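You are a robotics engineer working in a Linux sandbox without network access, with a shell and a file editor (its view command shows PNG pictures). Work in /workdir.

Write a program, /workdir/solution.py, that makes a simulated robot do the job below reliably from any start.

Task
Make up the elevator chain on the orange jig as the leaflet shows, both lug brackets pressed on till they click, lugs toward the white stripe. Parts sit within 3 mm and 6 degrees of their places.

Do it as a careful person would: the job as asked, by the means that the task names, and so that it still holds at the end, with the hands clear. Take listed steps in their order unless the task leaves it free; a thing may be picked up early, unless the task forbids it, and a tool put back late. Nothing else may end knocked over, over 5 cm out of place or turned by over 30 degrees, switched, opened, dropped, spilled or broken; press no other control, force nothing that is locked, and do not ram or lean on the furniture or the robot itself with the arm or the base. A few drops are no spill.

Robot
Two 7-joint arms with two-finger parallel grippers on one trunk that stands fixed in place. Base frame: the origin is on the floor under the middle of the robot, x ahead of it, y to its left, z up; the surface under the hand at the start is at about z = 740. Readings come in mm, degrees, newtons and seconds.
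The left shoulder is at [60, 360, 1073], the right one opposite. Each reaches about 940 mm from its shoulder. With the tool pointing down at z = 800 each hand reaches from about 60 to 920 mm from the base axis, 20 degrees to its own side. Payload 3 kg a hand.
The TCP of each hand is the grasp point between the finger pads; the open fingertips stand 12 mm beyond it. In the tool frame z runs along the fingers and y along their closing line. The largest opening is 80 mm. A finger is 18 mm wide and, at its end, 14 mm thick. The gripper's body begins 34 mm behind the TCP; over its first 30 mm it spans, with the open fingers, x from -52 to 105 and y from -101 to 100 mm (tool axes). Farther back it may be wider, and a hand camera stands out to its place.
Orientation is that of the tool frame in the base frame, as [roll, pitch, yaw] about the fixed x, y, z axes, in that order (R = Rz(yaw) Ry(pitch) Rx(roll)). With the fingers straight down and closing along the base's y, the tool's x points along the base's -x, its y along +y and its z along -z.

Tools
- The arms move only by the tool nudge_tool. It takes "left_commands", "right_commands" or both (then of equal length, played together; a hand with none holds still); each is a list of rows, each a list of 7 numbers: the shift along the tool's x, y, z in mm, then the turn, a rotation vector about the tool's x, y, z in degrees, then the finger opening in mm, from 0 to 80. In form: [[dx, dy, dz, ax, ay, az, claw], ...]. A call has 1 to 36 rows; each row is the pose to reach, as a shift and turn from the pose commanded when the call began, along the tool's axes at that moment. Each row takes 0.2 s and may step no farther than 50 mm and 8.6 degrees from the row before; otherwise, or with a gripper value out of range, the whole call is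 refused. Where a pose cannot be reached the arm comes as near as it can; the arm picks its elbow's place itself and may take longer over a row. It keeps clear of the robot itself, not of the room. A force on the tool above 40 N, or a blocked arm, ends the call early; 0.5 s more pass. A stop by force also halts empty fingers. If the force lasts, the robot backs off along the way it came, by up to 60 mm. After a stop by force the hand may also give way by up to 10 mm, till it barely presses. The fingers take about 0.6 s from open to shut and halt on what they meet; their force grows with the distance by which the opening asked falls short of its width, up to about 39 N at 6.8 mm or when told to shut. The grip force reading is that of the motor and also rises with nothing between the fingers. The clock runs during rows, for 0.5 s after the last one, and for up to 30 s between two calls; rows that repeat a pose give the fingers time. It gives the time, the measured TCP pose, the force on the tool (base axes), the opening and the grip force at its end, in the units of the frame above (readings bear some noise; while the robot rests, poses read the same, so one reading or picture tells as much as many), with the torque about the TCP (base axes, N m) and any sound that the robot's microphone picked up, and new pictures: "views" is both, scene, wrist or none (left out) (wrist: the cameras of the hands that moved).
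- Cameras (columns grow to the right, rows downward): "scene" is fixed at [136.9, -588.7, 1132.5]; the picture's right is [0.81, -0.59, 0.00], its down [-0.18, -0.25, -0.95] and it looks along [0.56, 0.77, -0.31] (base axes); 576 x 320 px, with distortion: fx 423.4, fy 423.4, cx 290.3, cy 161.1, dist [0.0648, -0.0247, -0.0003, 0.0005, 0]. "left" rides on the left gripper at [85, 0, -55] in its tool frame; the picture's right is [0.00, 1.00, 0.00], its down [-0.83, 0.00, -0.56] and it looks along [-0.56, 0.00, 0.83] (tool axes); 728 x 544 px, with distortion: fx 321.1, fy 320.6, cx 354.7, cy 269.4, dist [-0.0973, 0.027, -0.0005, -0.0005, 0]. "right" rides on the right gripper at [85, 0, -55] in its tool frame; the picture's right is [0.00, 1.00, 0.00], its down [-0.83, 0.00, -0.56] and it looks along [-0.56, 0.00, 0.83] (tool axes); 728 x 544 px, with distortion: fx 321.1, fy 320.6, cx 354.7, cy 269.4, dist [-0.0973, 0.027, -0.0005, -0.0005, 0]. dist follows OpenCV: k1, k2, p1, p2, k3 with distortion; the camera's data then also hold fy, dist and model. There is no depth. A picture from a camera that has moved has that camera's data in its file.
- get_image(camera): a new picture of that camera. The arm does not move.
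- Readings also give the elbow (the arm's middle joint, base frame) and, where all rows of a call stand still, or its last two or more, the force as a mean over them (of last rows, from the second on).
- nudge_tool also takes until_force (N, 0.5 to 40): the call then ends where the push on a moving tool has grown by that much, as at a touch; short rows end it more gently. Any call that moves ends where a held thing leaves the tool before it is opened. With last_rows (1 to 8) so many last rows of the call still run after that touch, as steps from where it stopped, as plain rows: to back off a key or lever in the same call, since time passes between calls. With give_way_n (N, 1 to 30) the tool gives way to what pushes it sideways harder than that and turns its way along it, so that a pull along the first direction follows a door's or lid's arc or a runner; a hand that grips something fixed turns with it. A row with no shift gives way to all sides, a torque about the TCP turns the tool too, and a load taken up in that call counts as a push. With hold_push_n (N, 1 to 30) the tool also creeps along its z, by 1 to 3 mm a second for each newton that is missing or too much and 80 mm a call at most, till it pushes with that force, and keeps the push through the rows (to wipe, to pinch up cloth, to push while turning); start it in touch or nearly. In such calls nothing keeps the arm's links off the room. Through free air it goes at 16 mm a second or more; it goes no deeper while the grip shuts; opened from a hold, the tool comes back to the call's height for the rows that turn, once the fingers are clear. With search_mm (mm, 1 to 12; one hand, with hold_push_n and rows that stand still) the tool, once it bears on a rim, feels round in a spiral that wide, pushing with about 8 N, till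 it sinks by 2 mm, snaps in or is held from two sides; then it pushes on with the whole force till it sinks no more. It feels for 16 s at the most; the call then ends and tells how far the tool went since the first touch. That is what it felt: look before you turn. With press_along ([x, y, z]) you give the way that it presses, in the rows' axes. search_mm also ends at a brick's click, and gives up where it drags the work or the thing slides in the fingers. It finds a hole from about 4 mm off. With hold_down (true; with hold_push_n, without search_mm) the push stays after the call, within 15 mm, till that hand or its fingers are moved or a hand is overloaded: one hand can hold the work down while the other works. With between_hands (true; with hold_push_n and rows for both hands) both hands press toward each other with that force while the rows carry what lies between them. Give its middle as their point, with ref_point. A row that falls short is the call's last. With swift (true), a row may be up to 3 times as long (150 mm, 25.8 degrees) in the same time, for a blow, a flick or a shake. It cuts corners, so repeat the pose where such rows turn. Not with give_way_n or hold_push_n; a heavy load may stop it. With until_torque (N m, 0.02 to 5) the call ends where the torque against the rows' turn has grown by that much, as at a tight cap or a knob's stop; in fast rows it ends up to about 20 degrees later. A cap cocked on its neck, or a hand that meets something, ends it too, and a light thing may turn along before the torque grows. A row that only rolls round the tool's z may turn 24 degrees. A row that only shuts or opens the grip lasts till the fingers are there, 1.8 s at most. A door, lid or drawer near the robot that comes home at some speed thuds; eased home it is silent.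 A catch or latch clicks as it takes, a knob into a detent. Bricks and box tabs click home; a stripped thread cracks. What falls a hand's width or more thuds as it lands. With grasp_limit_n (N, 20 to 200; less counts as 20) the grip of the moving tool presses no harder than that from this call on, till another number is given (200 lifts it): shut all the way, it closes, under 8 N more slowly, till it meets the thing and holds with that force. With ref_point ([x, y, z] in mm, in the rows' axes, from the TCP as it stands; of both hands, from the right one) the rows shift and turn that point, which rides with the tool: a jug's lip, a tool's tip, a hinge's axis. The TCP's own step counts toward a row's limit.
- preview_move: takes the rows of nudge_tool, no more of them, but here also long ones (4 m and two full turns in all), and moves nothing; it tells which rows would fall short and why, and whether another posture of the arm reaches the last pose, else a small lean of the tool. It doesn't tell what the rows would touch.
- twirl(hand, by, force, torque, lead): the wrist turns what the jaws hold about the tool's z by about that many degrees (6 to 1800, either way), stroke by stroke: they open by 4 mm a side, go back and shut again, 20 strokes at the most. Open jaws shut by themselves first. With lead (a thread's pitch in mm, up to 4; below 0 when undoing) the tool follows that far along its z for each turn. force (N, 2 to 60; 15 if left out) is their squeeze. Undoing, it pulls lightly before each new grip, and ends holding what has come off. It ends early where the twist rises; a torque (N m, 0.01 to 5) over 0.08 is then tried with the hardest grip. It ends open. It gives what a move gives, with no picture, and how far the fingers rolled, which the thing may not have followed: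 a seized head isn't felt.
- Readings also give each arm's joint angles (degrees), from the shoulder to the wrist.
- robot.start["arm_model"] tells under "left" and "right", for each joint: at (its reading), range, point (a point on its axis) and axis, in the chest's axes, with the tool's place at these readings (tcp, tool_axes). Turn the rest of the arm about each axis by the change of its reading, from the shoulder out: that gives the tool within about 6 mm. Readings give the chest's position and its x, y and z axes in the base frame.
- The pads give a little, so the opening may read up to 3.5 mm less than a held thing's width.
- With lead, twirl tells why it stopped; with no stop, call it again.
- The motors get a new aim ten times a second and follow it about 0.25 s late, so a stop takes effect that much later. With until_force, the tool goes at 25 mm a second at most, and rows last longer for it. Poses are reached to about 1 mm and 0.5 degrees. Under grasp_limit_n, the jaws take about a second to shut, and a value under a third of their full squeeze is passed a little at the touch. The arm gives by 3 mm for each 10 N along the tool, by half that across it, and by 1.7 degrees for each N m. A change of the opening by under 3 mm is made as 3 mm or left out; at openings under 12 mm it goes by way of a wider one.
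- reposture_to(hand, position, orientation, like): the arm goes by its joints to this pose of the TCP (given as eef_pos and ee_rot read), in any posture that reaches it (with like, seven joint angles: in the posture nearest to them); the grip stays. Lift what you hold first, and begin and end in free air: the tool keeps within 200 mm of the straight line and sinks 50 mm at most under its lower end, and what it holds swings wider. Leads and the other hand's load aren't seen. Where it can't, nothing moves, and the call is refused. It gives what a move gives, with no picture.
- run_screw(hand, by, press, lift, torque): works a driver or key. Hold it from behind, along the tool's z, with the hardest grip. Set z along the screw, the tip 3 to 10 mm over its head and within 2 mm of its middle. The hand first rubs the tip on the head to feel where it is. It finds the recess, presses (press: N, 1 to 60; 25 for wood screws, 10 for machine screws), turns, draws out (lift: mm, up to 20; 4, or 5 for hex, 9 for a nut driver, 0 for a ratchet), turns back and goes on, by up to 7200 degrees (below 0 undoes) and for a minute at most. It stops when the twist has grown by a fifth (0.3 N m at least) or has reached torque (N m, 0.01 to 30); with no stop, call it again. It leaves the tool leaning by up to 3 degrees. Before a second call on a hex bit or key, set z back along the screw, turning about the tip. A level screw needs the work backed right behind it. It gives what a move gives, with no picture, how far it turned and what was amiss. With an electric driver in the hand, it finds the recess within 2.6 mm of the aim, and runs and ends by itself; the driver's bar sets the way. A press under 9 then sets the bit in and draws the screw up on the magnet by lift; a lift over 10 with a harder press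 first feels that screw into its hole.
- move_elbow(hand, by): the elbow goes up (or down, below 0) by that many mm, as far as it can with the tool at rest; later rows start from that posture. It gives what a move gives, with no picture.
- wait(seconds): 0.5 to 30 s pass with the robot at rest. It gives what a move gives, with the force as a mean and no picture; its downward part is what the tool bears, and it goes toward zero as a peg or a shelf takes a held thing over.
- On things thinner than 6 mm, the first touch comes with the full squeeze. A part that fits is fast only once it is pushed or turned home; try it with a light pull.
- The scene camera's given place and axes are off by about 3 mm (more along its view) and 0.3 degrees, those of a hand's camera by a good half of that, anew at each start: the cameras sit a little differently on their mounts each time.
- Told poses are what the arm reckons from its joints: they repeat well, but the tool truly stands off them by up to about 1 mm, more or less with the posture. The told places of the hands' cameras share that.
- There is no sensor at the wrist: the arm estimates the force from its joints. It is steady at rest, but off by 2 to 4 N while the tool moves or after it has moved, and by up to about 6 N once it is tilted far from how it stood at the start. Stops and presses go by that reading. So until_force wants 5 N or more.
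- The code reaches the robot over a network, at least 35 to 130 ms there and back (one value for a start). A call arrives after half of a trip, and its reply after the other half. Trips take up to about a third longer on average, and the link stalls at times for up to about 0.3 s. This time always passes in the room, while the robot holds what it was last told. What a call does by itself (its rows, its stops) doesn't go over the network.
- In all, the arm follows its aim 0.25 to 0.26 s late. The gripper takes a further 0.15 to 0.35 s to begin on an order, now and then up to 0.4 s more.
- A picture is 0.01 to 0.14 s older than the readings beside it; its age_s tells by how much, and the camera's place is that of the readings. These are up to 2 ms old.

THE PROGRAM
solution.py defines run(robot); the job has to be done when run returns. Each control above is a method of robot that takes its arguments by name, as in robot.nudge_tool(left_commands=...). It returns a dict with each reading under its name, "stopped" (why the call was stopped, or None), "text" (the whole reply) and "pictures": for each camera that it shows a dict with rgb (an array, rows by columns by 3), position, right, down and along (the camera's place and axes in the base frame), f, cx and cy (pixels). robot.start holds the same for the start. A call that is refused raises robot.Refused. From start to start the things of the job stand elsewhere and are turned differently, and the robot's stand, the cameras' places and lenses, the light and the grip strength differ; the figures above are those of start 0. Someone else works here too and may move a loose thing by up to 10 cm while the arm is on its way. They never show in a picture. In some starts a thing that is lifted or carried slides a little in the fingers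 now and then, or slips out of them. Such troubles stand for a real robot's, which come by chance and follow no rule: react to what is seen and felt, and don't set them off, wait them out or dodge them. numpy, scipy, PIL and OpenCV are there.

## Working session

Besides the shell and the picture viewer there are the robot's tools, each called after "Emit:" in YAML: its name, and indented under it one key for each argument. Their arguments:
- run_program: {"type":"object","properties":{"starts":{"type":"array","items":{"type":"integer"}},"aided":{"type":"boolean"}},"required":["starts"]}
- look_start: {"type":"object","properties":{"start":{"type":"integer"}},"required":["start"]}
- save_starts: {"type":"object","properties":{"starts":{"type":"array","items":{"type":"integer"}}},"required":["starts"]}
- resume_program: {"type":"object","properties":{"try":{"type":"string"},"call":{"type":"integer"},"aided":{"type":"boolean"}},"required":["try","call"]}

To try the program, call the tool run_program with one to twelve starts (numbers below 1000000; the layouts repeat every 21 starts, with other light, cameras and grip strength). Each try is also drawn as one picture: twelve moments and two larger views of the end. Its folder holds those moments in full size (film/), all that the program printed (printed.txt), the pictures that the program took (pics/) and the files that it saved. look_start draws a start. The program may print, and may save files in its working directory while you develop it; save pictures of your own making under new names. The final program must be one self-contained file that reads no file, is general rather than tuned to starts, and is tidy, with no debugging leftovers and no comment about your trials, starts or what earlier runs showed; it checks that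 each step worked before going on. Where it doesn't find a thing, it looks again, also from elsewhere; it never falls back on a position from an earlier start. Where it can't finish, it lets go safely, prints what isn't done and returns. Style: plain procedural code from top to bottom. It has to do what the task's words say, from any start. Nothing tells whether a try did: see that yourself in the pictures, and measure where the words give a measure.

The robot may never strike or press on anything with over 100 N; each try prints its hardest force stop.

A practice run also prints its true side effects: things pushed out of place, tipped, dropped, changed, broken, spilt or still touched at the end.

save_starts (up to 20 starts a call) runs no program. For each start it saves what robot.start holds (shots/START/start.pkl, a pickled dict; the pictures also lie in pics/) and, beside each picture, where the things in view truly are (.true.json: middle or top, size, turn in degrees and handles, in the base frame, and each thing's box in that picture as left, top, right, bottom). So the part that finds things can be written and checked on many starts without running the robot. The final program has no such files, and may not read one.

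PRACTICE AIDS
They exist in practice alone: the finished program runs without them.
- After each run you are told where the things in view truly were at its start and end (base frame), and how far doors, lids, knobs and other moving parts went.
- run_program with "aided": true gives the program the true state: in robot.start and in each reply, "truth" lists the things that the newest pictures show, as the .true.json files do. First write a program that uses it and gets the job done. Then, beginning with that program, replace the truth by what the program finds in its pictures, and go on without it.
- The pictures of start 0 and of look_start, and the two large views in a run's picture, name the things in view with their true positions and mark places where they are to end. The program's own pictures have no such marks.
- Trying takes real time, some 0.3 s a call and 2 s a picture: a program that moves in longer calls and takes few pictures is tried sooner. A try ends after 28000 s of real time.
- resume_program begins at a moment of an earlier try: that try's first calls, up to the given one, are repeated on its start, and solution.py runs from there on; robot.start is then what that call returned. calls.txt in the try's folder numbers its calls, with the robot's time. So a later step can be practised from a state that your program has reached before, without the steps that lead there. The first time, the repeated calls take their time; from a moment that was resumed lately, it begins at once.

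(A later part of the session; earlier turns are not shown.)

```bash
cd /workdir; ls; ls src dev runs; cat src/a_geom.py
```

```text
dev
pics
runs
shots
solution.py
src
start0
tab.py
dev:
ba.py
base.py
cam.py
dims.py
fit0.py
off.py
rec.py
t_cal.py

runs:
002_start1
003_start0
004_start0
005_start3
006_start0
007_start0
007_start1
007_start10
007_start11
007_start12
007_start15
007_start18
007_start3
007_start4
007_start6
007_start8
007_start9

src:
a_geom.py
b_edge.py
c0_calib.py
d_move.py
"""Make up the elevator chain on the orange jig.

Parts are found and measured by fitting their outlines to the hand cameras' pictures.
Poses are 4 x 4 matrices in the base frame; lengths are in mm and angles in degrees.
A part's own frame sits in the middle of its underside, with x along it and z up.
"""
import cv2
import numpy as np
from scipy import ndimage
from scipy.spatial.transform import Rotation

# The parts' sizes.
PITCH = 63.5
HALF = PITCH / 2
PLATE_R, PLATE_T = 14.4, 4.0
PIN_R, PIN_TOP = 4.75, 39.0
BUSH_R, BUSH_BORE, BUSH_TOP = 7.5, 5.1, 27.0
ROLLER_R, ROLLER_BORE, ROLLER_TOP = 19.9, 7.9, 18.6
LUG_HALF, LUG_Y, LUG_TOP = 22.0, 12.4, 30.0
JIG_HALF, JIG_SIDE, JIG_FLOOR, JIG_TOP, PEG_TOP = 185.0, 28.0, 12.0, 16.0, 28.0
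POCKET_HALF, RAIL_HALF, RAIL_Y, RAIL_TOP, STRIPE_Y, STRIPE_TOP = 47.0, 22.0, 19.2, 15.5, 23.2, 16.4
BAR_BORE, LUG_BORE, PLATE_B, PIN_B, ROLLER_B, ROLLER_BB, BUSH_B = 7.9, 5.1, 0.6, 1.2, 1.2, 0.8, 0.6

# The robot.
SIDE = {"left": 1, "right": -1}
TABLE_Z = 740.0
TIP = 12.0
X, Y, Z = np.eye(3)

state = {}


class Stuck(Exception):
    """A step can't be done."""


# ---------------------------------------------------------------- geometry

def frame(position=(0, 0, 0), turn=(0, 0, 0)):
    pose = np.eye(4)
    pose[:3, :3] = Rotation.from_rotvec(turn, degrees=True).as_matrix()
    pose[:3, 3] = position
    return pose


def inverse(pose):
    return np.linalg.inv(pose)


def carry(pose, points):
    """Points taken from the frame of a pose, or of a stack of poses, into its parent frame."""
    points = np.asarray(points, float)
    if pose.ndim == 2:
        return points @ pose[:3, :3].T + pose[:3, 3]
    return points @ pose[:, :3, :3].transpose(0, 2, 1) + pose[:, None, :3, 3]


def shifted(pose, shift):
    return frame(shift) @ pose


def turn_of(pose):
    return Rotation.from_matrix(pose[..., :3, :3]).as_rotvec(degrees=True)


def unit(vectors):
    return vectors / (np.linalg.norm(vectors, axis=-1, keepdims=True) + 1e-12)


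def wrap(angle):
    return (angle + 180) % 360 - 180


def yaw_of(pose):
    return np.degrees(np.arctan2(pose[..., 1, 0], pose[..., 0, 0]))


def tilt_of(pose):
    return np.degrees(np.arccos(np.clip(pose[..., 2, 2], -1, 1)))


def tool_pose(position, yaw=0.0, lean=0.0):
    """Fingers down; at yaw 0 the camera looks ahead, and a lean raises its gaze."""
    return frame(position, yaw * Z) @ frame(turn=(180 - lean) * Y)


# ---------------------------------------------------------------- shapes of the things
# An edge sample is a row of: the bevel's centre (3), the normals of the two faces that
# meet there (3 + 3), the bevel's radius, and whether it also shows as a crease.

def edge(corners, first, second, bevel=0.0, crease=1.0):
    corners, first, second = np.broadcast_arrays(corners, first, second)
    extra = np.tile([bevel, crease], (len(corners), 1))
    return np.hstack([corners - bevel * (first + second), first, second, extra])


def between(start, end, step=2.5):
    count = max(2, int(np.linalg.norm(np.subtract(end, start)) / step))
    return np.linspace(start, end, 2 * count + 1)[1::2]


def spokes(radius, start=0, end=360, step=1.8):
    angles = np.radians(between([start], [end], np.degrees(step / radius)))
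    return np.cos(angles) * X + np.sin(angles) * Y


def ring_edges(x, radius, z, up, bevel, outward=1):
    ways = spokes(radius)
    return edge(radius * ways + [x, 0, z], up * Z, outward * ways, bevel)


def post_edges(x, radius, bottom, top, bevel):
    """The top rim, the foot and the flanks of an upright cylinder."""
    axis = between([x, 0, bottom + 1], [x, 0, top - 1.5])
    flanks = [edge(axis + radius * (a + b), a, b, radius, 0.0) for a in (X, -X) for b in (Y, -Y)]
    foot = ring_edges(x, radius, bottom, 1, 0.0) if bottom else ring_edges(x, radius, 0, -1, bevel)
    return flanks + [ring_edges(x, radius, top, 1, bevel), foot]


def plate_edges():
    rows = []
    for z, up in ((0, -Z), (PLATE_T, Z)):
        for side in (-1, 1):
            ways = side * spokes(PLATE_R, -90, 90, 2.5)
            rows.append(edge(PLATE_R * ways + [side * HALF, 0, z], up, ways, PLATE_B))
            flank = between([-HALF, side * PLATE_R, z], [HALF, side * PLATE_R, z])
            rows.append(edge(flank, up, side * Y, PLATE_B))
    return rows


def lid_edges(box, bevel=0.0):
    """The four edges round the top of a box."""
    x0, x1, y0, y1, _, z = box
    sides = [((x0, y0), (x1, y0), -Y), ((x0, y1), (x1, y1), Y), ((x0, y0), (x0, y1), -X), ((x1, y0), (x1, y1), X)]
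    return [edge(between([*a, z], [*b, z], 3.0), Z, way, bevel) for a, b, way in sides]


def skin(shape, step):
    """Points that cover a shape's surface, with their normals."""
    rows = []
    for x0, x1, y0, y1, z0, z1 in shape["boxes"]:
        spans = [np.linspace(a, b, int((b - a) / step) + 2) for a, b in ((x0, x1), (y0, y1), (z0, z1))]
        for axis in range(3):
            for end, way in ((0, -1), (-1, 1)):
                face = [span[[end]] if k == axis else span for k, span in enumerate(spans)]
                points = np.stack(np.meshgrid(*face), -1).reshape(-1, 3)
                rows.append(np.hstack([points, np.tile(way * np.eye(3)[axis], (len(points), 1))]))
    for x, radius, z0, z1 in shape["posts"]:
        ways = spokes(radius, step=step)
        rows += [np.hstack([radius * ways + [x, 0, z], ways]) for z in np.linspace(z0, z1, int((z1 - z0) / step) + 2)]
        for r in np.arange(radius, 0.3, -step):
            ways = spokes(r, step=step)
            rows += [np.hstack([r * ways + [x, 0, z], 0 * ways + up]) for z, up in ((z0, -Z), (z1, Z))]
    rows = np.vstack(rows)
    for x, radius in shape["holes"]:
        rows = rows[np.hypot(rows[:, 0] - x, rows[:, 1]) > radius]
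    return rows[:, :3], rows[:, 3:]


def make_shape(kind):
    """Boxes, upright posts and through holes that make up a thing, and its edges."""
    boxes, posts, holes, edges = [], [], [], []
    if kind == "jig":
        inner, outer = PITCH - POCKET_HALF, PITCH + POCKET_HALF
        boxes = [(a, b, -JIG_SIDE, STRIPE_Y, 0, JIG_TOP) for a, b in ((-JIG_HALF, -outer), (-inner, inner), (outer, JIG_HALF))]
        boxes += [(x - RAIL_HALF, x + RAIL_HALF, y - 4, y + 4, 0, RAIL_TOP) for x in (-PITCH, PITCH) for y in (-RAIL_Y, RAIL_Y)]
        edges = [row for box in boxes for row in lid_edges(box) if row[0, 1] < STRIPE_Y - 1]
        boxes += [(-JIG_HALF, JIG_HALF, STRIPE_Y, JIG_SIDE, 0, STRIPE_TOP), (-JIG_HALF, JIG_HALF, -JIG_SIDE, JIG_SIDE, 0, JIG_FLOOR)]
        edges += lid_edges(boxes[-2])[:2]
        for x in (-5 * HALF, 5 * HALF):
            posts.append((x, PIN_R, JIG_TOP, PEG_TOP))
            edges += post_edges(x, PIN_R, JIG_TOP, PEG_TOP, PIN_B)
    elif kind == "roller":
        posts, holes = [(0, ROLLER_R, 0, ROLLER_TOP)], [(0, ROLLER_BORE)]
        edges = post_edges(0, ROLLER_R, 0, ROLLER_TOP, ROLLER_B)
        edges += [ring_edges(0, ROLLER_BORE, z, up, ROLLER_BB, -1) for z, up in ((0, -1), (ROLLER_TOP, 1))]
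    else:
        boxes, edges = [(-HALF, HALF, -PLATE_R, PLATE_R, 0, PLATE_T)], plate_edges()
        radius, top, bore = {"pin link": (PIN_R, PIN_TOP, 0), "bush link": (BUSH_R, BUSH_TOP, BUSH_BORE),
                             "sidebar": (0, PLATE_T, BAR_BORE), "lug bracket": (0, PLATE_T, LUG_BORE)}[kind]
        for x in (-HALF, HALF):
            posts.append((x, PLATE_R, 0, PLATE_T))
            if radius:
                posts.append((x, radius, PLATE_T, top))
                edges += post_edges(x, radius, PLATE_T, top, BUSH_B if bore else PIN_B)
            if bore:
                holes.append((x, bore))
                edges += [ring_edges(x, bore, z, up, 0.5, -1) for z, up in ((0, -1), (top, 1))]
        if kind == "lug bracket":
            boxes.append((-LUG_HALF, LUG_HALF, LUG_Y - 2, LUG_Y + 2, PLATE_T, LUG_TOP))
            edges += lid_edges(boxes[-1], 0.6)
            edges.append(edge(between([-LUG_HALF, LUG_Y - 2, PLATE_T], [LUG_HALF, LUG_Y - 2, PLATE_T]), Z, -Y))
            for a in (X, -X):
                for b in (Y, -Y):
                    corner = LUG_HALF * a + 2 * b + LUG_Y * Y
                    edges.append(edge(between(corner + 5 * Z, corner + (LUG_TOP - 2) * Z), a, b, 0.6))
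    shape = {"boxes": boxes, "posts": posts, "holes": holes, "edges": np.vstack(edges)}
    shape["skin"] = skin(shape, 1.0)[0]
    shape["middle"] = Z * shape["skin"][:, 2].max() / 2
    return shape


SHAPES = {kind: make_shape(kind) for kind in ("jig", "pin link", "bush link", "roller", "sidebar", "lug bracket")}


def finger_boxes(opening):
    """The two fingers as boxes in the tool frame."""
    steps = [(9, 0, 14, -6, TIP), (10, 9, 19, -13, -6), (11, 11, 23, -20, -13), (11, 11, 27, -34, -20)]
    return [(-w, w, *sorted((side * (opening / 2 + a), side * (opening / 2 + b))), z0, z1)
            for w, a, b, z0, z1 in steps for side in (-1, 1)]


HAND_BOXES = [(-24, 24, -102, 102, -100, -34), (-53, -24, -17, 17, -82, -42), (72, 110, -15, 15, -84, -45), (24, 72, -6, 6, -98, -66)]


def block(boxes):
    return {"boxes": boxes, "posts": [], "holes": []}


def hidden(shape, points, eye):
    """Which points the shape hides from the eye; all in the shape's own frame."""
    ways = unit(eye - points)
    ways[np.abs(ways) < 1e-9] = 1e-9

    def slab(low, high, axis):
        a, b = (low - points[:, axis]) / ways[:, axis], (high - points[:, axis]) / ways[:, axis]
        return np.minimum(a, b), np.maximum(a, b)

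    def off_axis(x, along):
        return np.hypot(points[:, 0] + along * ways[:, 0] - x, points[:, 1] + along * ways[:, 1])

    def solid(enter, leave):
        blocked = leave > enter
        for x, radius in shape["holes"]:
            blocked &= np.maximum(off_axis(x, enter), off_axis(x, leave)) > radius
        return blocked

    result = np.zeros(len(points), bool)
    for x, radius, z0, z1 in shape["posts"]:
        enter, leave = slab(z0, z1, 2)
        enter = np.maximum(enter, 0)
        nearest = ((x - points[:, 0]) * ways[:, 0] - points[:, 1] * ways[:, 1]) / (ways[:, 0] ** 2 + ways[:, 1] ** 2)
        result |= solid(enter, leave) & (off_axis(x, np.clip(nearest, enter, leave)) < radius)
    for box in shape["boxes"]:
        (a0, a1), (b0, b1), (c0, c1) = (slab(box[2 * axis], box[2 * axis + 1], axis) for axis in range(3))
        result |= solid(np.maximum(np.maximum(a0, b0), np.maximum(c0, 0)), np.minimum(np.minimum(a1, b1), c1))
    return result
```

```bash
cd /workdir; cat src/b_edge.py; cat src/c0_calib.py
```

```text
# ---------------------------------------------------------------- pictures and edge fitting

def aim_view(view):
    """Set a view's camera pose from its tool pose and the hand's camera mount."""
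    view["camera"] = view["tool"] @ state["mount"][view["hand"]]
    view["eye"] = view["camera"][:3, 3]
    view["to_camera"] = inverse(view["camera"])
    return view


def make_view(picture, hand, tool, opening):
    return aim_view({"lens": picture, "hand": hand, "tool": tool, "fingers": block(finger_boxes(opening + 3) + finger_boxes(opening)[:2]),
                     "image": cv2.GaussianBlur(np.sqrt(picture["rgb"].astype(np.float32) + 15), (0, 0), 0.7)})


def project(view, points):
    """Pixels of points, and whether they fall into the picture."""
    lens = view["lens"]
    local = carry(view["to_camera"], points)
    depth = np.maximum(local[..., 2], 1.0)
    x, y = np.clip(local[..., 0] / depth, -2, 2), np.clip(local[..., 1] / depth, -2, 2)
    k1, k2, p1, p2, k3 = lens["dist"]
    r2 = x * x + y * y
    gain = 1 + r2 * (k1 + r2 * (k2 + r2 * k3))
    u = lens["f"] * (x * gain + 2 * p1 * x * y + p2 * (r2 + 2 * x * x)) + lens["cx"]
    v = lens["fy"] * (y * gain + p1 * (r2 + 2 * y * y) + 2 * p2 * x * y) + lens["cy"]
    rows, columns = lens["rgb"].shape[:2]
    return np.stack([u, v], -1), (local[..., 2] > 20) & (u > 4) & (u < columns - 5) & (v > 4) & (v < rows - 32)


def sample(image, pixels, method=cv2.INTER_LINEAR):
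    pixels = pixels.astype(np.float32)
    return cv2.remap(image, pixels[..., 0], pixels[..., 1], method, borderMode=cv2.BORDER_REPLICATE)


def unhidden(view, points, others):
    """Which points are hidden neither by the fingers nor by the other things."""
    free = np.ones(len(points), bool)
    for shape, pose in [(view["fingers"], view["tool"])] + [(SHAPES[o["kind"]], o["pose"]) for o in others]:
        back = inverse(pose)
        free &= ~hidden(shape, carry(back, points), carry(back, view["eye"]))
    return free


def outline(view, kind, pose, others=()):
    """The points of a thing's edges that a view shows, and the edges' directions there."""
    shape = SHAPES[kind]
    rows = shape["edges"]
    centre, first, second, bevel, crease = rows[:, :3], rows[:, 3:6], rows[:, 6:9], rows[:, 9:10], rows[:, 10]
    eye = carry(inverse(pose), view["eye"])
    sight = eye - centre
    a, b = (first * sight).sum(1, keepdims=True), (second * sight).sum(1, keepdims=True)
    contour = a * b < 0
    outward = unit(np.where(contour, abs(b) * first + abs(a) * second, first + second))
    keep = np.flatnonzero(contour[:, 0] | ((a[:, 0] > 0) & (crease > 0)))
    points, outward = (centre + bevel * outward)[keep], outward[keep]
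    probes = points + 0.75 * outward
    shown = ~hidden(shape, probes, eye) & project(view, carry(pose, points))[1]
    shown &= unhidden(view, carry(pose, probes), others)
    return carry(pose, points[shown]), np.cross(first, second)[keep][shown] @ pose[:3, :3].T


def match_edges(view, points, tangents, reach):
    """For each edge point, the offset in pixels to the picture's edge, that edge's weight,
    and the offset's gradient with respect to the point."""
    across = unit(np.cross(tangents, view["eye"] - points))
    pixels, ahead, aside = project(view, np.stack([points, points + 0.1 * tangents, points + 0.1 * across]))[0]
    along = unit(ahead - pixels)
    normal = np.stack([-along[:, 1], along[:, 0]], -1)
    gradient = across * 10 * ((aside - pixels) * normal).sum(1, keepdims=True)
    steps = np.arange(-reach - 1, reach + 1.01, 0.5)
    comb = pixels[:, None] + normal[:, None] * steps[:, None]
    profile = sum(sample(view["image"], comb + k * along[:, None], cv2.INTER_CUBIC) for k in (-1, 0, 1)) / 3
    slope = np.linalg.norm(profile[:, 2:] - profile[:, :-2], axis=2)
    before, at, after, steps = slope[:, :-2], slope[:, 1:-1], slope[:, 2:], steps[2:-2]
    merit = np.where((at >= before) & (at >= after), np.sqrt(at), 0) * np.exp(-(steps / reach) ** 2)
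    best = np.arange(len(points)), merit.argmax(1)
    before, at, after = before[best], at[best], after[best]
    offset = steps[best[1]] + 0.25 * np.clip((before - after) / np.minimum(before - 2 * at + after, -1e-9), -1, 1)
    return offset, (merit[best] > 0) * at ** 2 / (at ** 2 + 0.25 ** 2), gradient


def motion_columns(gradient, points, pose):
    """How edge offsets change with a shift and a turn of the points in the axes of a pose."""
    return np.hstack([gradient @ pose[:3, :3], np.radians(np.cross(points - pose[:3, 3], gradient) @ pose[:3, :3])])


def robust_solve(columns, offsets, weights, scale, stiffness, strain):
    """The least squares step that shrugs off outliers, with springs toward the first guess."""
    step = np.zeros(columns.shape[1])
    for _ in range(4):
        trust = 0.5 * weights / (1 + ((offsets - columns @ step) / scale) ** 2)
        step = np.linalg.solve((columns.T * trust) @ columns + np.diag(stiffness), columns.T @ (trust * offsets) - stiffness * strain)
    return step


def fit(kind, guess, views, spread, reaches=(6, 4, 3, 2, 2), others=()):
    """Refine a pose; spread is how far off the guess may be, along and about the thing's own axes.
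    Gives the pose, the share of its outline that the pictures bear out, and the outline's length."""
    middle = frame(SHAPES[kind]["middle"])
    start = pose = guess @ middle
    quality = count = 0
    for reach in reaches:
        found = []
        for view in views:
            points, tangents = outline(view, kind, pose @ inverse(middle), others)
            if len(points) > 10:
                offsets, weights, gradient = match_edges(view, points, tangents, reach)
                found.append((motion_columns(gradient, points, pose), offsets, weights))
        if not found:
            return guess, 0.0, 0
        columns, offsets, weights = (np.concatenate(part) for part in zip(*found))
        moved = inverse(start) @ pose
        step = robust_solve(columns, offsets, weights, 0.35 * reach, 1 / np.square(spread), np.r_[moved[:3, 3], turn_of(moved)])
        pose = pose @ frame(step[:3], step[3:])
        quality, count = np.mean(weights * np.exp(-(offsets - columns @ step) ** 2 / 1.2)), len(offsets)
    return pose @ inverse(middle), quality, count


# ---------------------------------------------------------------- the jig and the camera mounts

def spot_jig(views):
    """The jig's rough pose from the orange in the pictures, its y toward the white stripe."""
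    grid = np.stack(np.meshgrid(np.arange(400, 1000, 2.0), np.arange(-600, 600, 2.0), [TABLE_Z + 30], indexing="ij"), -1)[:, :, 0]
    votes, pallor, seen = (np.zeros(grid.shape[:2]) for _ in range(3))
    for view in views:
        pixels, inside = project(view, grid)
        inside &= unhidden(view, grid.reshape(-1, 3), ()).reshape(inside.shape)
        red, green, blue = np.moveaxis(np.log(sample(view["lens"]["rgb"], pixels) + 4.0), -1, 0)
        votes += inside * ((red - green > 0.42) & (red - blue > 0.65))
        pallor += inside * blue
        seen += inside
    labels, count = ndimage.label(ndimage.binary_opening(votes > 0.6 * seen, iterations=2))
    if not count:
        return None
    points = grid[labels == np.bincount(labels[labels > 0]).argmax()][:, :2]
    centre, size, yaw = cv2.minAreaRect(points.astype(np.float32))
    if abs(max(size) - 2 * JIG_HALF) > 30:
        return None
    poses = [frame([*centre, TABLE_Z + 30 - JIG_TOP], (yaw + 90 * (size[0] < size[1]) + flip) * Z) for flip in (0, 180)]
    stripe = between([-150, JIG_SIDE, 0], [150, JIG_SIDE, 0])
    cells = [np.round((carry(pose, stripe)[:, :2] - grid[0, 0, :2]) / 2).astype(int).T for pose in poses]
    best = poses[np.argmax([np.mean((pallor / np.maximum(seen, 1))[tuple(cell)]) for cell in cells])]
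    return best @ frame(2.5 * Y)


def calibrate(views, jig, reaches):
    """Fit the jig's pose and both camera mounts to pictures of the jig. Gives the pose and the fit's quality."""
    hands = list(SIDE)
    stiffness = 1 / np.square(np.r_[10, 10, 3, 0.1, 0.1, 2, [3, 3, 3, 0.3, 0.3, 0.3] * 2, [0.2, 0.2, 0.2, 0.03, 0.03, 0.03] * len(views)])
    total = np.zeros(len(stiffness))
    for reach in reaches:
        found = []
        for number, view in enumerate(views):
            points, tangents = outline(aim_view(view), "jig", jig)
            if len(points) > 30:
                offsets, weights, gradient = match_edges(view, points, tangents, reach)
                columns = np.zeros((len(points), len(total)))
                columns[:, :6] = motion_columns(gradient, points, jig)
                for first in (6 + 6 * hands.index(view["hand"]), 18 + 6 * number):
                    columns[:, first:first + 6] = -motion_columns(gradient, points, view["camera"])
                found.append((columns, offsets, weights))
        columns, offsets, weights = (np.concatenate(part) for part in zip(*found))
        step = robust_solve(columns, offsets, weights, 0.35 * reach, stiffness, total)
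        total[:18] += step[:18]
        jig = jig @ frame(step[:3], step[3:6])
        for hand, change in zip(hands, step[6:18].reshape(2, 6)):
            state["mount"][hand] = state["mount"][hand] @ frame(change[:3], change[3:])
    for view in views:
        aim_view(view)
    return jig, np.mean(weights * np.exp(-(offsets - columns @ step) ** 2 / 1.2))
```

```bash
cd /workdir; cat src/d_move.py; cat dev/off.py; cat dev/rec.py; cat dev/t_cal.py; cat dev/dims.py; tail -50 solution.py
```

```text
# ---------------------------------------------------------------- moving the arms

def note(reply):
    state["reply"] = reply
    return reply


def measured(hand):
    pose = frame(state["reply"][hand + "_eef_pos"])
    pose[:3, :3] = Rotation.from_euler("xyz", state["reply"][hand + "_ee_rot"], degrees=True).as_matrix()
    return pose


def swing_and_twist(hand, pose):
    """A tool pose as a lean from the vertical and a yaw, counted within the wrist's range."""
    lean = np.cross(-Z, pose[:3, 2])
    lean = unit(lean) * np.degrees(np.arccos(np.clip(-pose[2, 2], -1, 1)))
    yaw = yaw_of(frame(turn=-lean) @ pose) - 180
    centre = np.degrees(np.arctan2(pose[1, 3] - 360 * SIDE[hand], pose[0, 3] - 60)) - 45 * SIDE[hand]
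    return lean, centre + wrap(yaw - centre)


def way(hand, start, end, step):
    """Poses along the straight line from one tool pose to another."""
    (lean0, yaw0), (lean1, yaw1) = swing_and_twist(hand, start), swing_and_twist(hand, end)
    shift = end[:3, 3] - start[:3, 3]
    count = int(max(np.linalg.norm(shift) / step, (np.linalg.norm(lean1 - lean0) + abs(yaw1 - yaw0)) / 8)) + 1
    return [frame(start[:3, 3] + k * shift, lean0 + k * (lean1 - lean0)) @ tool_pose([0, 0, 0], yaw0 + k * (yaw1 - yaw0))
            for k in np.arange(1, count + 1) / count]


def follow(robot, hand, poses, claw=None, **options):
    """Play poses as rows. Tells whether the hand went all the way."""
    if claw is not None:
        state["claw"][hand] = float(claw)
    for first in range(0, len(poses), 36):
        batch = poses[first:first + 36]
        steps = inverse(state["aim"][hand]) @ np.array(batch)
        rows = [[*step[:3, 3].tolist(), *turn_of(step).tolist(), state["claw"][hand]] for step in steps]
        reply = note(robot.nudge_tool(**{hand + "_commands": rows}, **options))
        miss = inverse(batch[-1]) @ measured(hand)
        if reply["stopped"] or "out of reach" in reply["text"]:
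            state["aim"][hand] = measured(hand)
            return False
        # The joints stick a little, so only half of what is missed counts as a lasting error.
        state["aim"][hand] = batch[-1] @ frame(miss[:3, 3] / 2, turn_of(miss) / 2)
    return True


def move(robot, hand, pose, claw=None, step=35.0, **options):
    return follow(robot, hand, way(hand, state["aim"][hand], pose, step), claw, **options)


def look(robot, hand):
    """Let the arm come to rest and take a picture with its camera."""
    note(robot.wait(seconds=0.5))
    picture = robot.get_image(camera=hand)["pictures"][hand]
    return make_view(picture, hand, measured(hand), state["reply"][hand + "_opening"])


def begin(robot):
    note(robot.start)
    state.update(aim={}, claw={}, mount={})
    for hand in SIDE:
        picture = robot.start["pictures"][hand]
        camera = frame(picture["position"])
        camera[:3, :3] = Rotation.from_matrix(np.transpose([picture["right"], picture["down"], picture["along"]])).as_matrix()
        state["aim"][hand], state["claw"][hand] = measured(hand), 80.0
        state["mount"][hand] = inverse(measured(hand)) @ camera


import glob,pickle,sys,os,time
os.chdir('/workdir')
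for f in sorted(glob.glob('src/[a-z]*.py')): exec(compile(open(f).read(),f,'exec'))
np.set_printoptions(suppress=True, precision=2, linewidth=220)
KIND={'chain roller':'roller','inner sidebar':'sidebar'}
def loadv(f,own=False):
    d=pickle.load(open(f,'rb')); lens=dict(d['lens']); lens['rgb']=cv2.imdecode(np.frombuffer(d['png'],np.uint8),1)
    state.setdefault('mount',{})
    if own or d['hand'] not in state['mount']: state['mount'][d['hand']]=d['mount']
    v=make_view(lens,d['hand'],d['tool'],d['opening']); v['truth']=d['truth']; return v
def loadrun(r):
    state['mount']={}
    return [loadv(f) for f in sorted(glob.glob(f'{r}/v*.pkl'))]
def overlay(v,things,scale=2,flip=True):
    im=cv2.resize(v['lens']['rgb'][...,::-1],None,fx=scale,fy=scale,interpolation=cv2.INTER_CUBIC)
    for t in things:
        P,_=outline(v,t['kind'],t['pose'])
        for u in project(v,P)[0]: cv2.circle(im,tuple(np.round((u+.5)*scale-.5).astype(int)),0 if scale<3 else 1,(0,255,0),-1)
    return im[::-1,::-1].copy() if flip else im
def show(T): return f"{T[:3,3]} yaw {yaw_of(T):.1f} tilt {tilt_of(T):.1f}"

# ---- dev recorder
import pickle, time
np.set_printoptions(suppress=True, precision=2, linewidth=200)
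_views=[]
_look=look
def look(robot, hand):
    v=_look(robot,hand)
    _views.append(dict(lens={k:x for k,x in v['lens'].items() if k!='rgb'},png=cv2.imencode('.png',v['lens']['rgb'])[1].tobytes(),hand=hand,tool=v['tool'],opening=state['reply'][hand+'_opening'],mount=state['mount'][hand].copy(),truth=state['reply'].get('truth'),clock=state['reply']['clock']))
    v['n']=len(_views)-1
    pickle.dump(_views[-1],open(f'v{len(_views)-1:03d}.pkl','wb')); _views[-1]=None
    return v
exec(open('/workdir/dev/off.py').read())
for r in sorted(glob.glob('runs/007_*')):
    V=loadrun(r); far=[v for v in V if v['tool'][2,3]>900]
    t=time.time(); j=spot_jig(far); print(r,show(j),end=' | ')
    j,q=calibrate(far,j,(8,6,4,3)); j,q=calibrate(V,j,(10,8,6,4,3,2,2))
    print(show(j),f'{q:.2f}',state['mount']['left'][:3,3],state['mount']['right'][:3,3],f'{time.time()-t:.1f}s')
    pickle.dump((j,state['mount']),open(r+'/cal.pk','wb'))
exec(open('/workdir/dev/off.py').read())
G=globals()
free='PLATE_R PIN_R BUSH_R BUSH_BORE ROLLER_R ROLLER_BORE ROLLER_TOP LUG_HALF LUG_Y LUG_TOP PIN_TOP BUSH_TOP JIG_HALF JIG_SIDE JIG_TOP PEG_TOP POCKET_HALF RAIL_HALF RAIL_Y RAIL_TOP STRIPE_Y STRIPE_TOP BAR_BORE LUG_BORE PLATE_B PIN_B ROLLER_B ROLLER_BB BUSH_B'.split()
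skin=lambda s,st:(np.zeros((1,3)),None)
_b=between; counts={}; key=[None,0]
def between(a,b,step=2.5):
    key[1]+=1; n=counts.setdefault(tuple(key),len(_b(a,b,step))); return np.linspace(a,b,2*n+1)[1::2]
def edges(k):
    key[:]=[k,0]; return make_shape(k)
def surf(rows,eye):
    centre, first, second, bevel, crease = rows[:, :3], rows[:, 3:6], rows[:, 6:9], rows[:, 9:10], rows[:, 10]
    sight = eye - centre
    a, b = (first * sight).sum(1, keepdims=True), (second * sight).sum(1, keepdims=True)
    contour = a * b < 0
    outward = unit(np.where(contour, abs(b) * first + abs(a) * second, first + second))
    return centre+bevel*outward,outward,contour[:,0]|((a[:,0]>0)&(crease>0))
runs=[]
for r in sorted(glob.glob('runs/007_*')):
    if r.endswith('start3'): continue
    V=loadrun(r); T=pickle.load(open(r+'/truth.pkl','rb'))
    y0=min(t['centre'][1] for t in T if t['name']=='lug bracket')+270
    O=[dict(kind='jig',pose=frame([770,y0,754],-90*Z))]+[dict(kind=KIND.get(t['name'],t['name']),pose=frame([*t['centre'][:2],t['foot_top_z'][0]],t['yaw']*Z)) for t in T if t['tilt']==0 and 'board' not in t['name']]
    runs.append(dict(V=V,O=O,mount=dict(state['mount'])))
nd=len(free)
for it,reach in enumerate((8,8,6,4,3,2.5,2,2)):
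    for k in SHAPES: SHAPES[k]=edges(k)
    dE={}
    for n in free:
        G[n]+=.01; dE[n]={k:edges(k)['edges'] for k in SHAPES}; G[n]-=.01
    H=np.eye(nd)*.5; g=np.zeros(nd); keep=[]
    for R in runs:
        state['mount']=R['mount']; no=len(R['O']); nv=len(R['V']); N=nd+12+6*no+6*nv; F=[]
        for j,v in enumerate(R['V']):
            aim_view(v)
            if it==0 and v['tool'][2,3]<900: continue
            for i,o in enumerate(R['O']):
                T=o['pose']; k=o['kind']
                if np.linalg.norm(T[:3,3]-v['eye'])>(400 if k=='jig' else 320): continue
                eye=carry(inverse(T),v['eye']); rows=SHAPES[k]['edges']; P,out,ok=surf(rows,eye)
                ok&=~hidden(SHAPES[k],P+.75*out,eye)&project(v,carry(T,P))[1]&unhidden(v,carry(T,P+.75*out),())
                if ok.sum()<30: continue
                W=carry(T,P[ok]); off,w,gr=match_edges(v,W,np.cross(rows[ok,3:6],rows[ok,6:9])@T[:3,:3].T,reach)
                J=np.zeros((len(W),N))
                if it>2:
                  for a,n in enumerate(free):
                    if not np.array_equal(dE[n][k],rows): J[:,a]=(((surf(dE[n][k],eye)[0]-P)[ok]@T[:3,:3].T)*gr).sum(1)/.01
                h=nd+6*(v['hand']=='right'); J[:,h:h+6]=-motion_columns(gr,W,v['camera'])
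                a=nd+12+6*i; J[:,a:a+6]=motion_columns(gr,W,T); a=nd+12+6*no+6*j; J[:,a:a+6]=J[:,h:h+6]
                F.append((J,off,w))
        J,off,w=(np.concatenate(p) for p in zip(*F))
        st=1/np.square(np.r_[[1]*nd,[3,3,3,.3,.3,.3]*2,[.5,.5,.002,.002,.002,.5]*no,[.2,.2,.2,.03,.03,.03]*nv])
        x=robust_solve(J,off,w,.35*reach,st,np.zeros(N)); tr=.5*w/(1+((off-J@x)/(.35*reach))**2)
        st[:nd]=0; A=(J.T*tr)@J+np.diag(st); b=J.T@(tr*off); K=np.linalg.inv(A[nd:,nd:])
        H+=A[:nd,:nd]-A[:nd,nd:]@K@A[nd:,:nd]; g+=b[:nd]-A[:nd,nd:]@K@b[nd:]; keep.append((K,A[nd:,:nd],b[nd:],np.median(abs(off-J@x)[w>.5])))
    dx=np.linalg.solve(H,g)
    for n,d in zip(free,dx): G[n]+=d
    for R,(K,B,b,m) in zip(runs,keep):
        x=K@(b-B@dx); R['x']=x
        for h,c in zip(SIDE,x[:12].reshape(2,6)): R['mount'][h]=R['mount'][h]@frame(c[:3],c[3:])
        for o,c in zip(R['O'],x[12:].reshape(-1,6)): o['pose']=o['pose']@frame(c[:3],c[3:])
    print(reach,np.array([k[3] for k in keep]),flush=True)
print({n:round(float(G[n]),2) for n in free})
for R in runs: print(show(R['O'][0]['pose']),*[(R['mount'][h][:3,3]-[85,0,-55],Rotation.from_matrix(R['mount'][h][:3,:3]).as_euler('xyz',degrees=True)) for h in SIDE],R['x'][-6*17:].reshape(-1,6).std(0))
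    return True


def move(robot, hand, pose, claw=None, step=35.0, **options):
    return follow(robot, hand, way(hand, state["aim"][hand], pose, step), claw, **options)


def look(robot, hand):
    """Let the arm come to rest and take a picture with its camera."""
    note(robot.wait(seconds=0.5))
    picture = robot.get_image(camera=hand)["pictures"][hand]
    return make_view(picture, hand, measured(hand), state["reply"][hand + "_opening"])


def begin(robot):
    note(robot.start)
    state.update(aim={}, claw={}, mount={})
    for hand in SIDE:
        picture = robot.start["pictures"][hand]
        camera = frame(picture["position"])
        camera[:3, :3] = Rotation.from_matrix(np.transpose([picture["right"], picture["down"], picture["along"]])).as_matrix()
        state["aim"][hand], state["claw"][hand] = measured(hand), 80.0
        state["mount"][hand] = inverse(measured(hand)) @ camera



# ---- dev recorder
import pickle, time
np.set_printoptions(suppress=True, precision=2, linewidth=200)
_views=[]
_look=look
def look(robot, hand):
    v=_look(robot,hand)
    _views.append(dict(lens={k:x for k,x in v['lens'].items() if k!='rgb'},png=cv2.imencode('.png',v['lens']['rgb'])[1].tobytes(),hand=hand,tool=v['tool'],opening=state['reply'][hand+'_opening'],mount=state['mount'][hand].copy(),truth=state['reply'].get('truth'),clock=state['reply']['clock']))
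    v['n']=len(_views)-1
    pickle.dump(_views[-1],open(f'v{len(_views)-1:03d}.pkl','wb')); _views[-1]=None
    return v
def run(robot):
    begin(robot)
    pickle.dump(robot.start['truth'],open('truth.pkl','wb'))
    y0=min(t['centre'][1] for t in robot.start['truth'] if t['name']=='lug bracket')+270
    for hand in SIDE: move(robot,hand,tool_pose([480,430*SIDE[hand],1000]))
    for hand,ys in (('left',[480,360,240,120,0]),('right',[-400,-280,-160,-40])):
        s=SIDE[hand]
        for y in ys:
            print(move(robot,hand,tool_pose([720,y,940],-90*s,-15))); look(robot,hand)
        c=np.array([770,y0+s*150,840])
        for yaw,lean,d in [(-90*s,0,[0,0,0]),(-45*s,-15,[-35,35*s,0]),(0,20,[0,0,0]),(90*s,0,[0,0,0])]:
            print(move(robot,hand,tool_pose(c+d,yaw,lean))); look(robot,hand)
        move(robot,hand,tool_pose([480,430*SIDE[hand],1000]))
```

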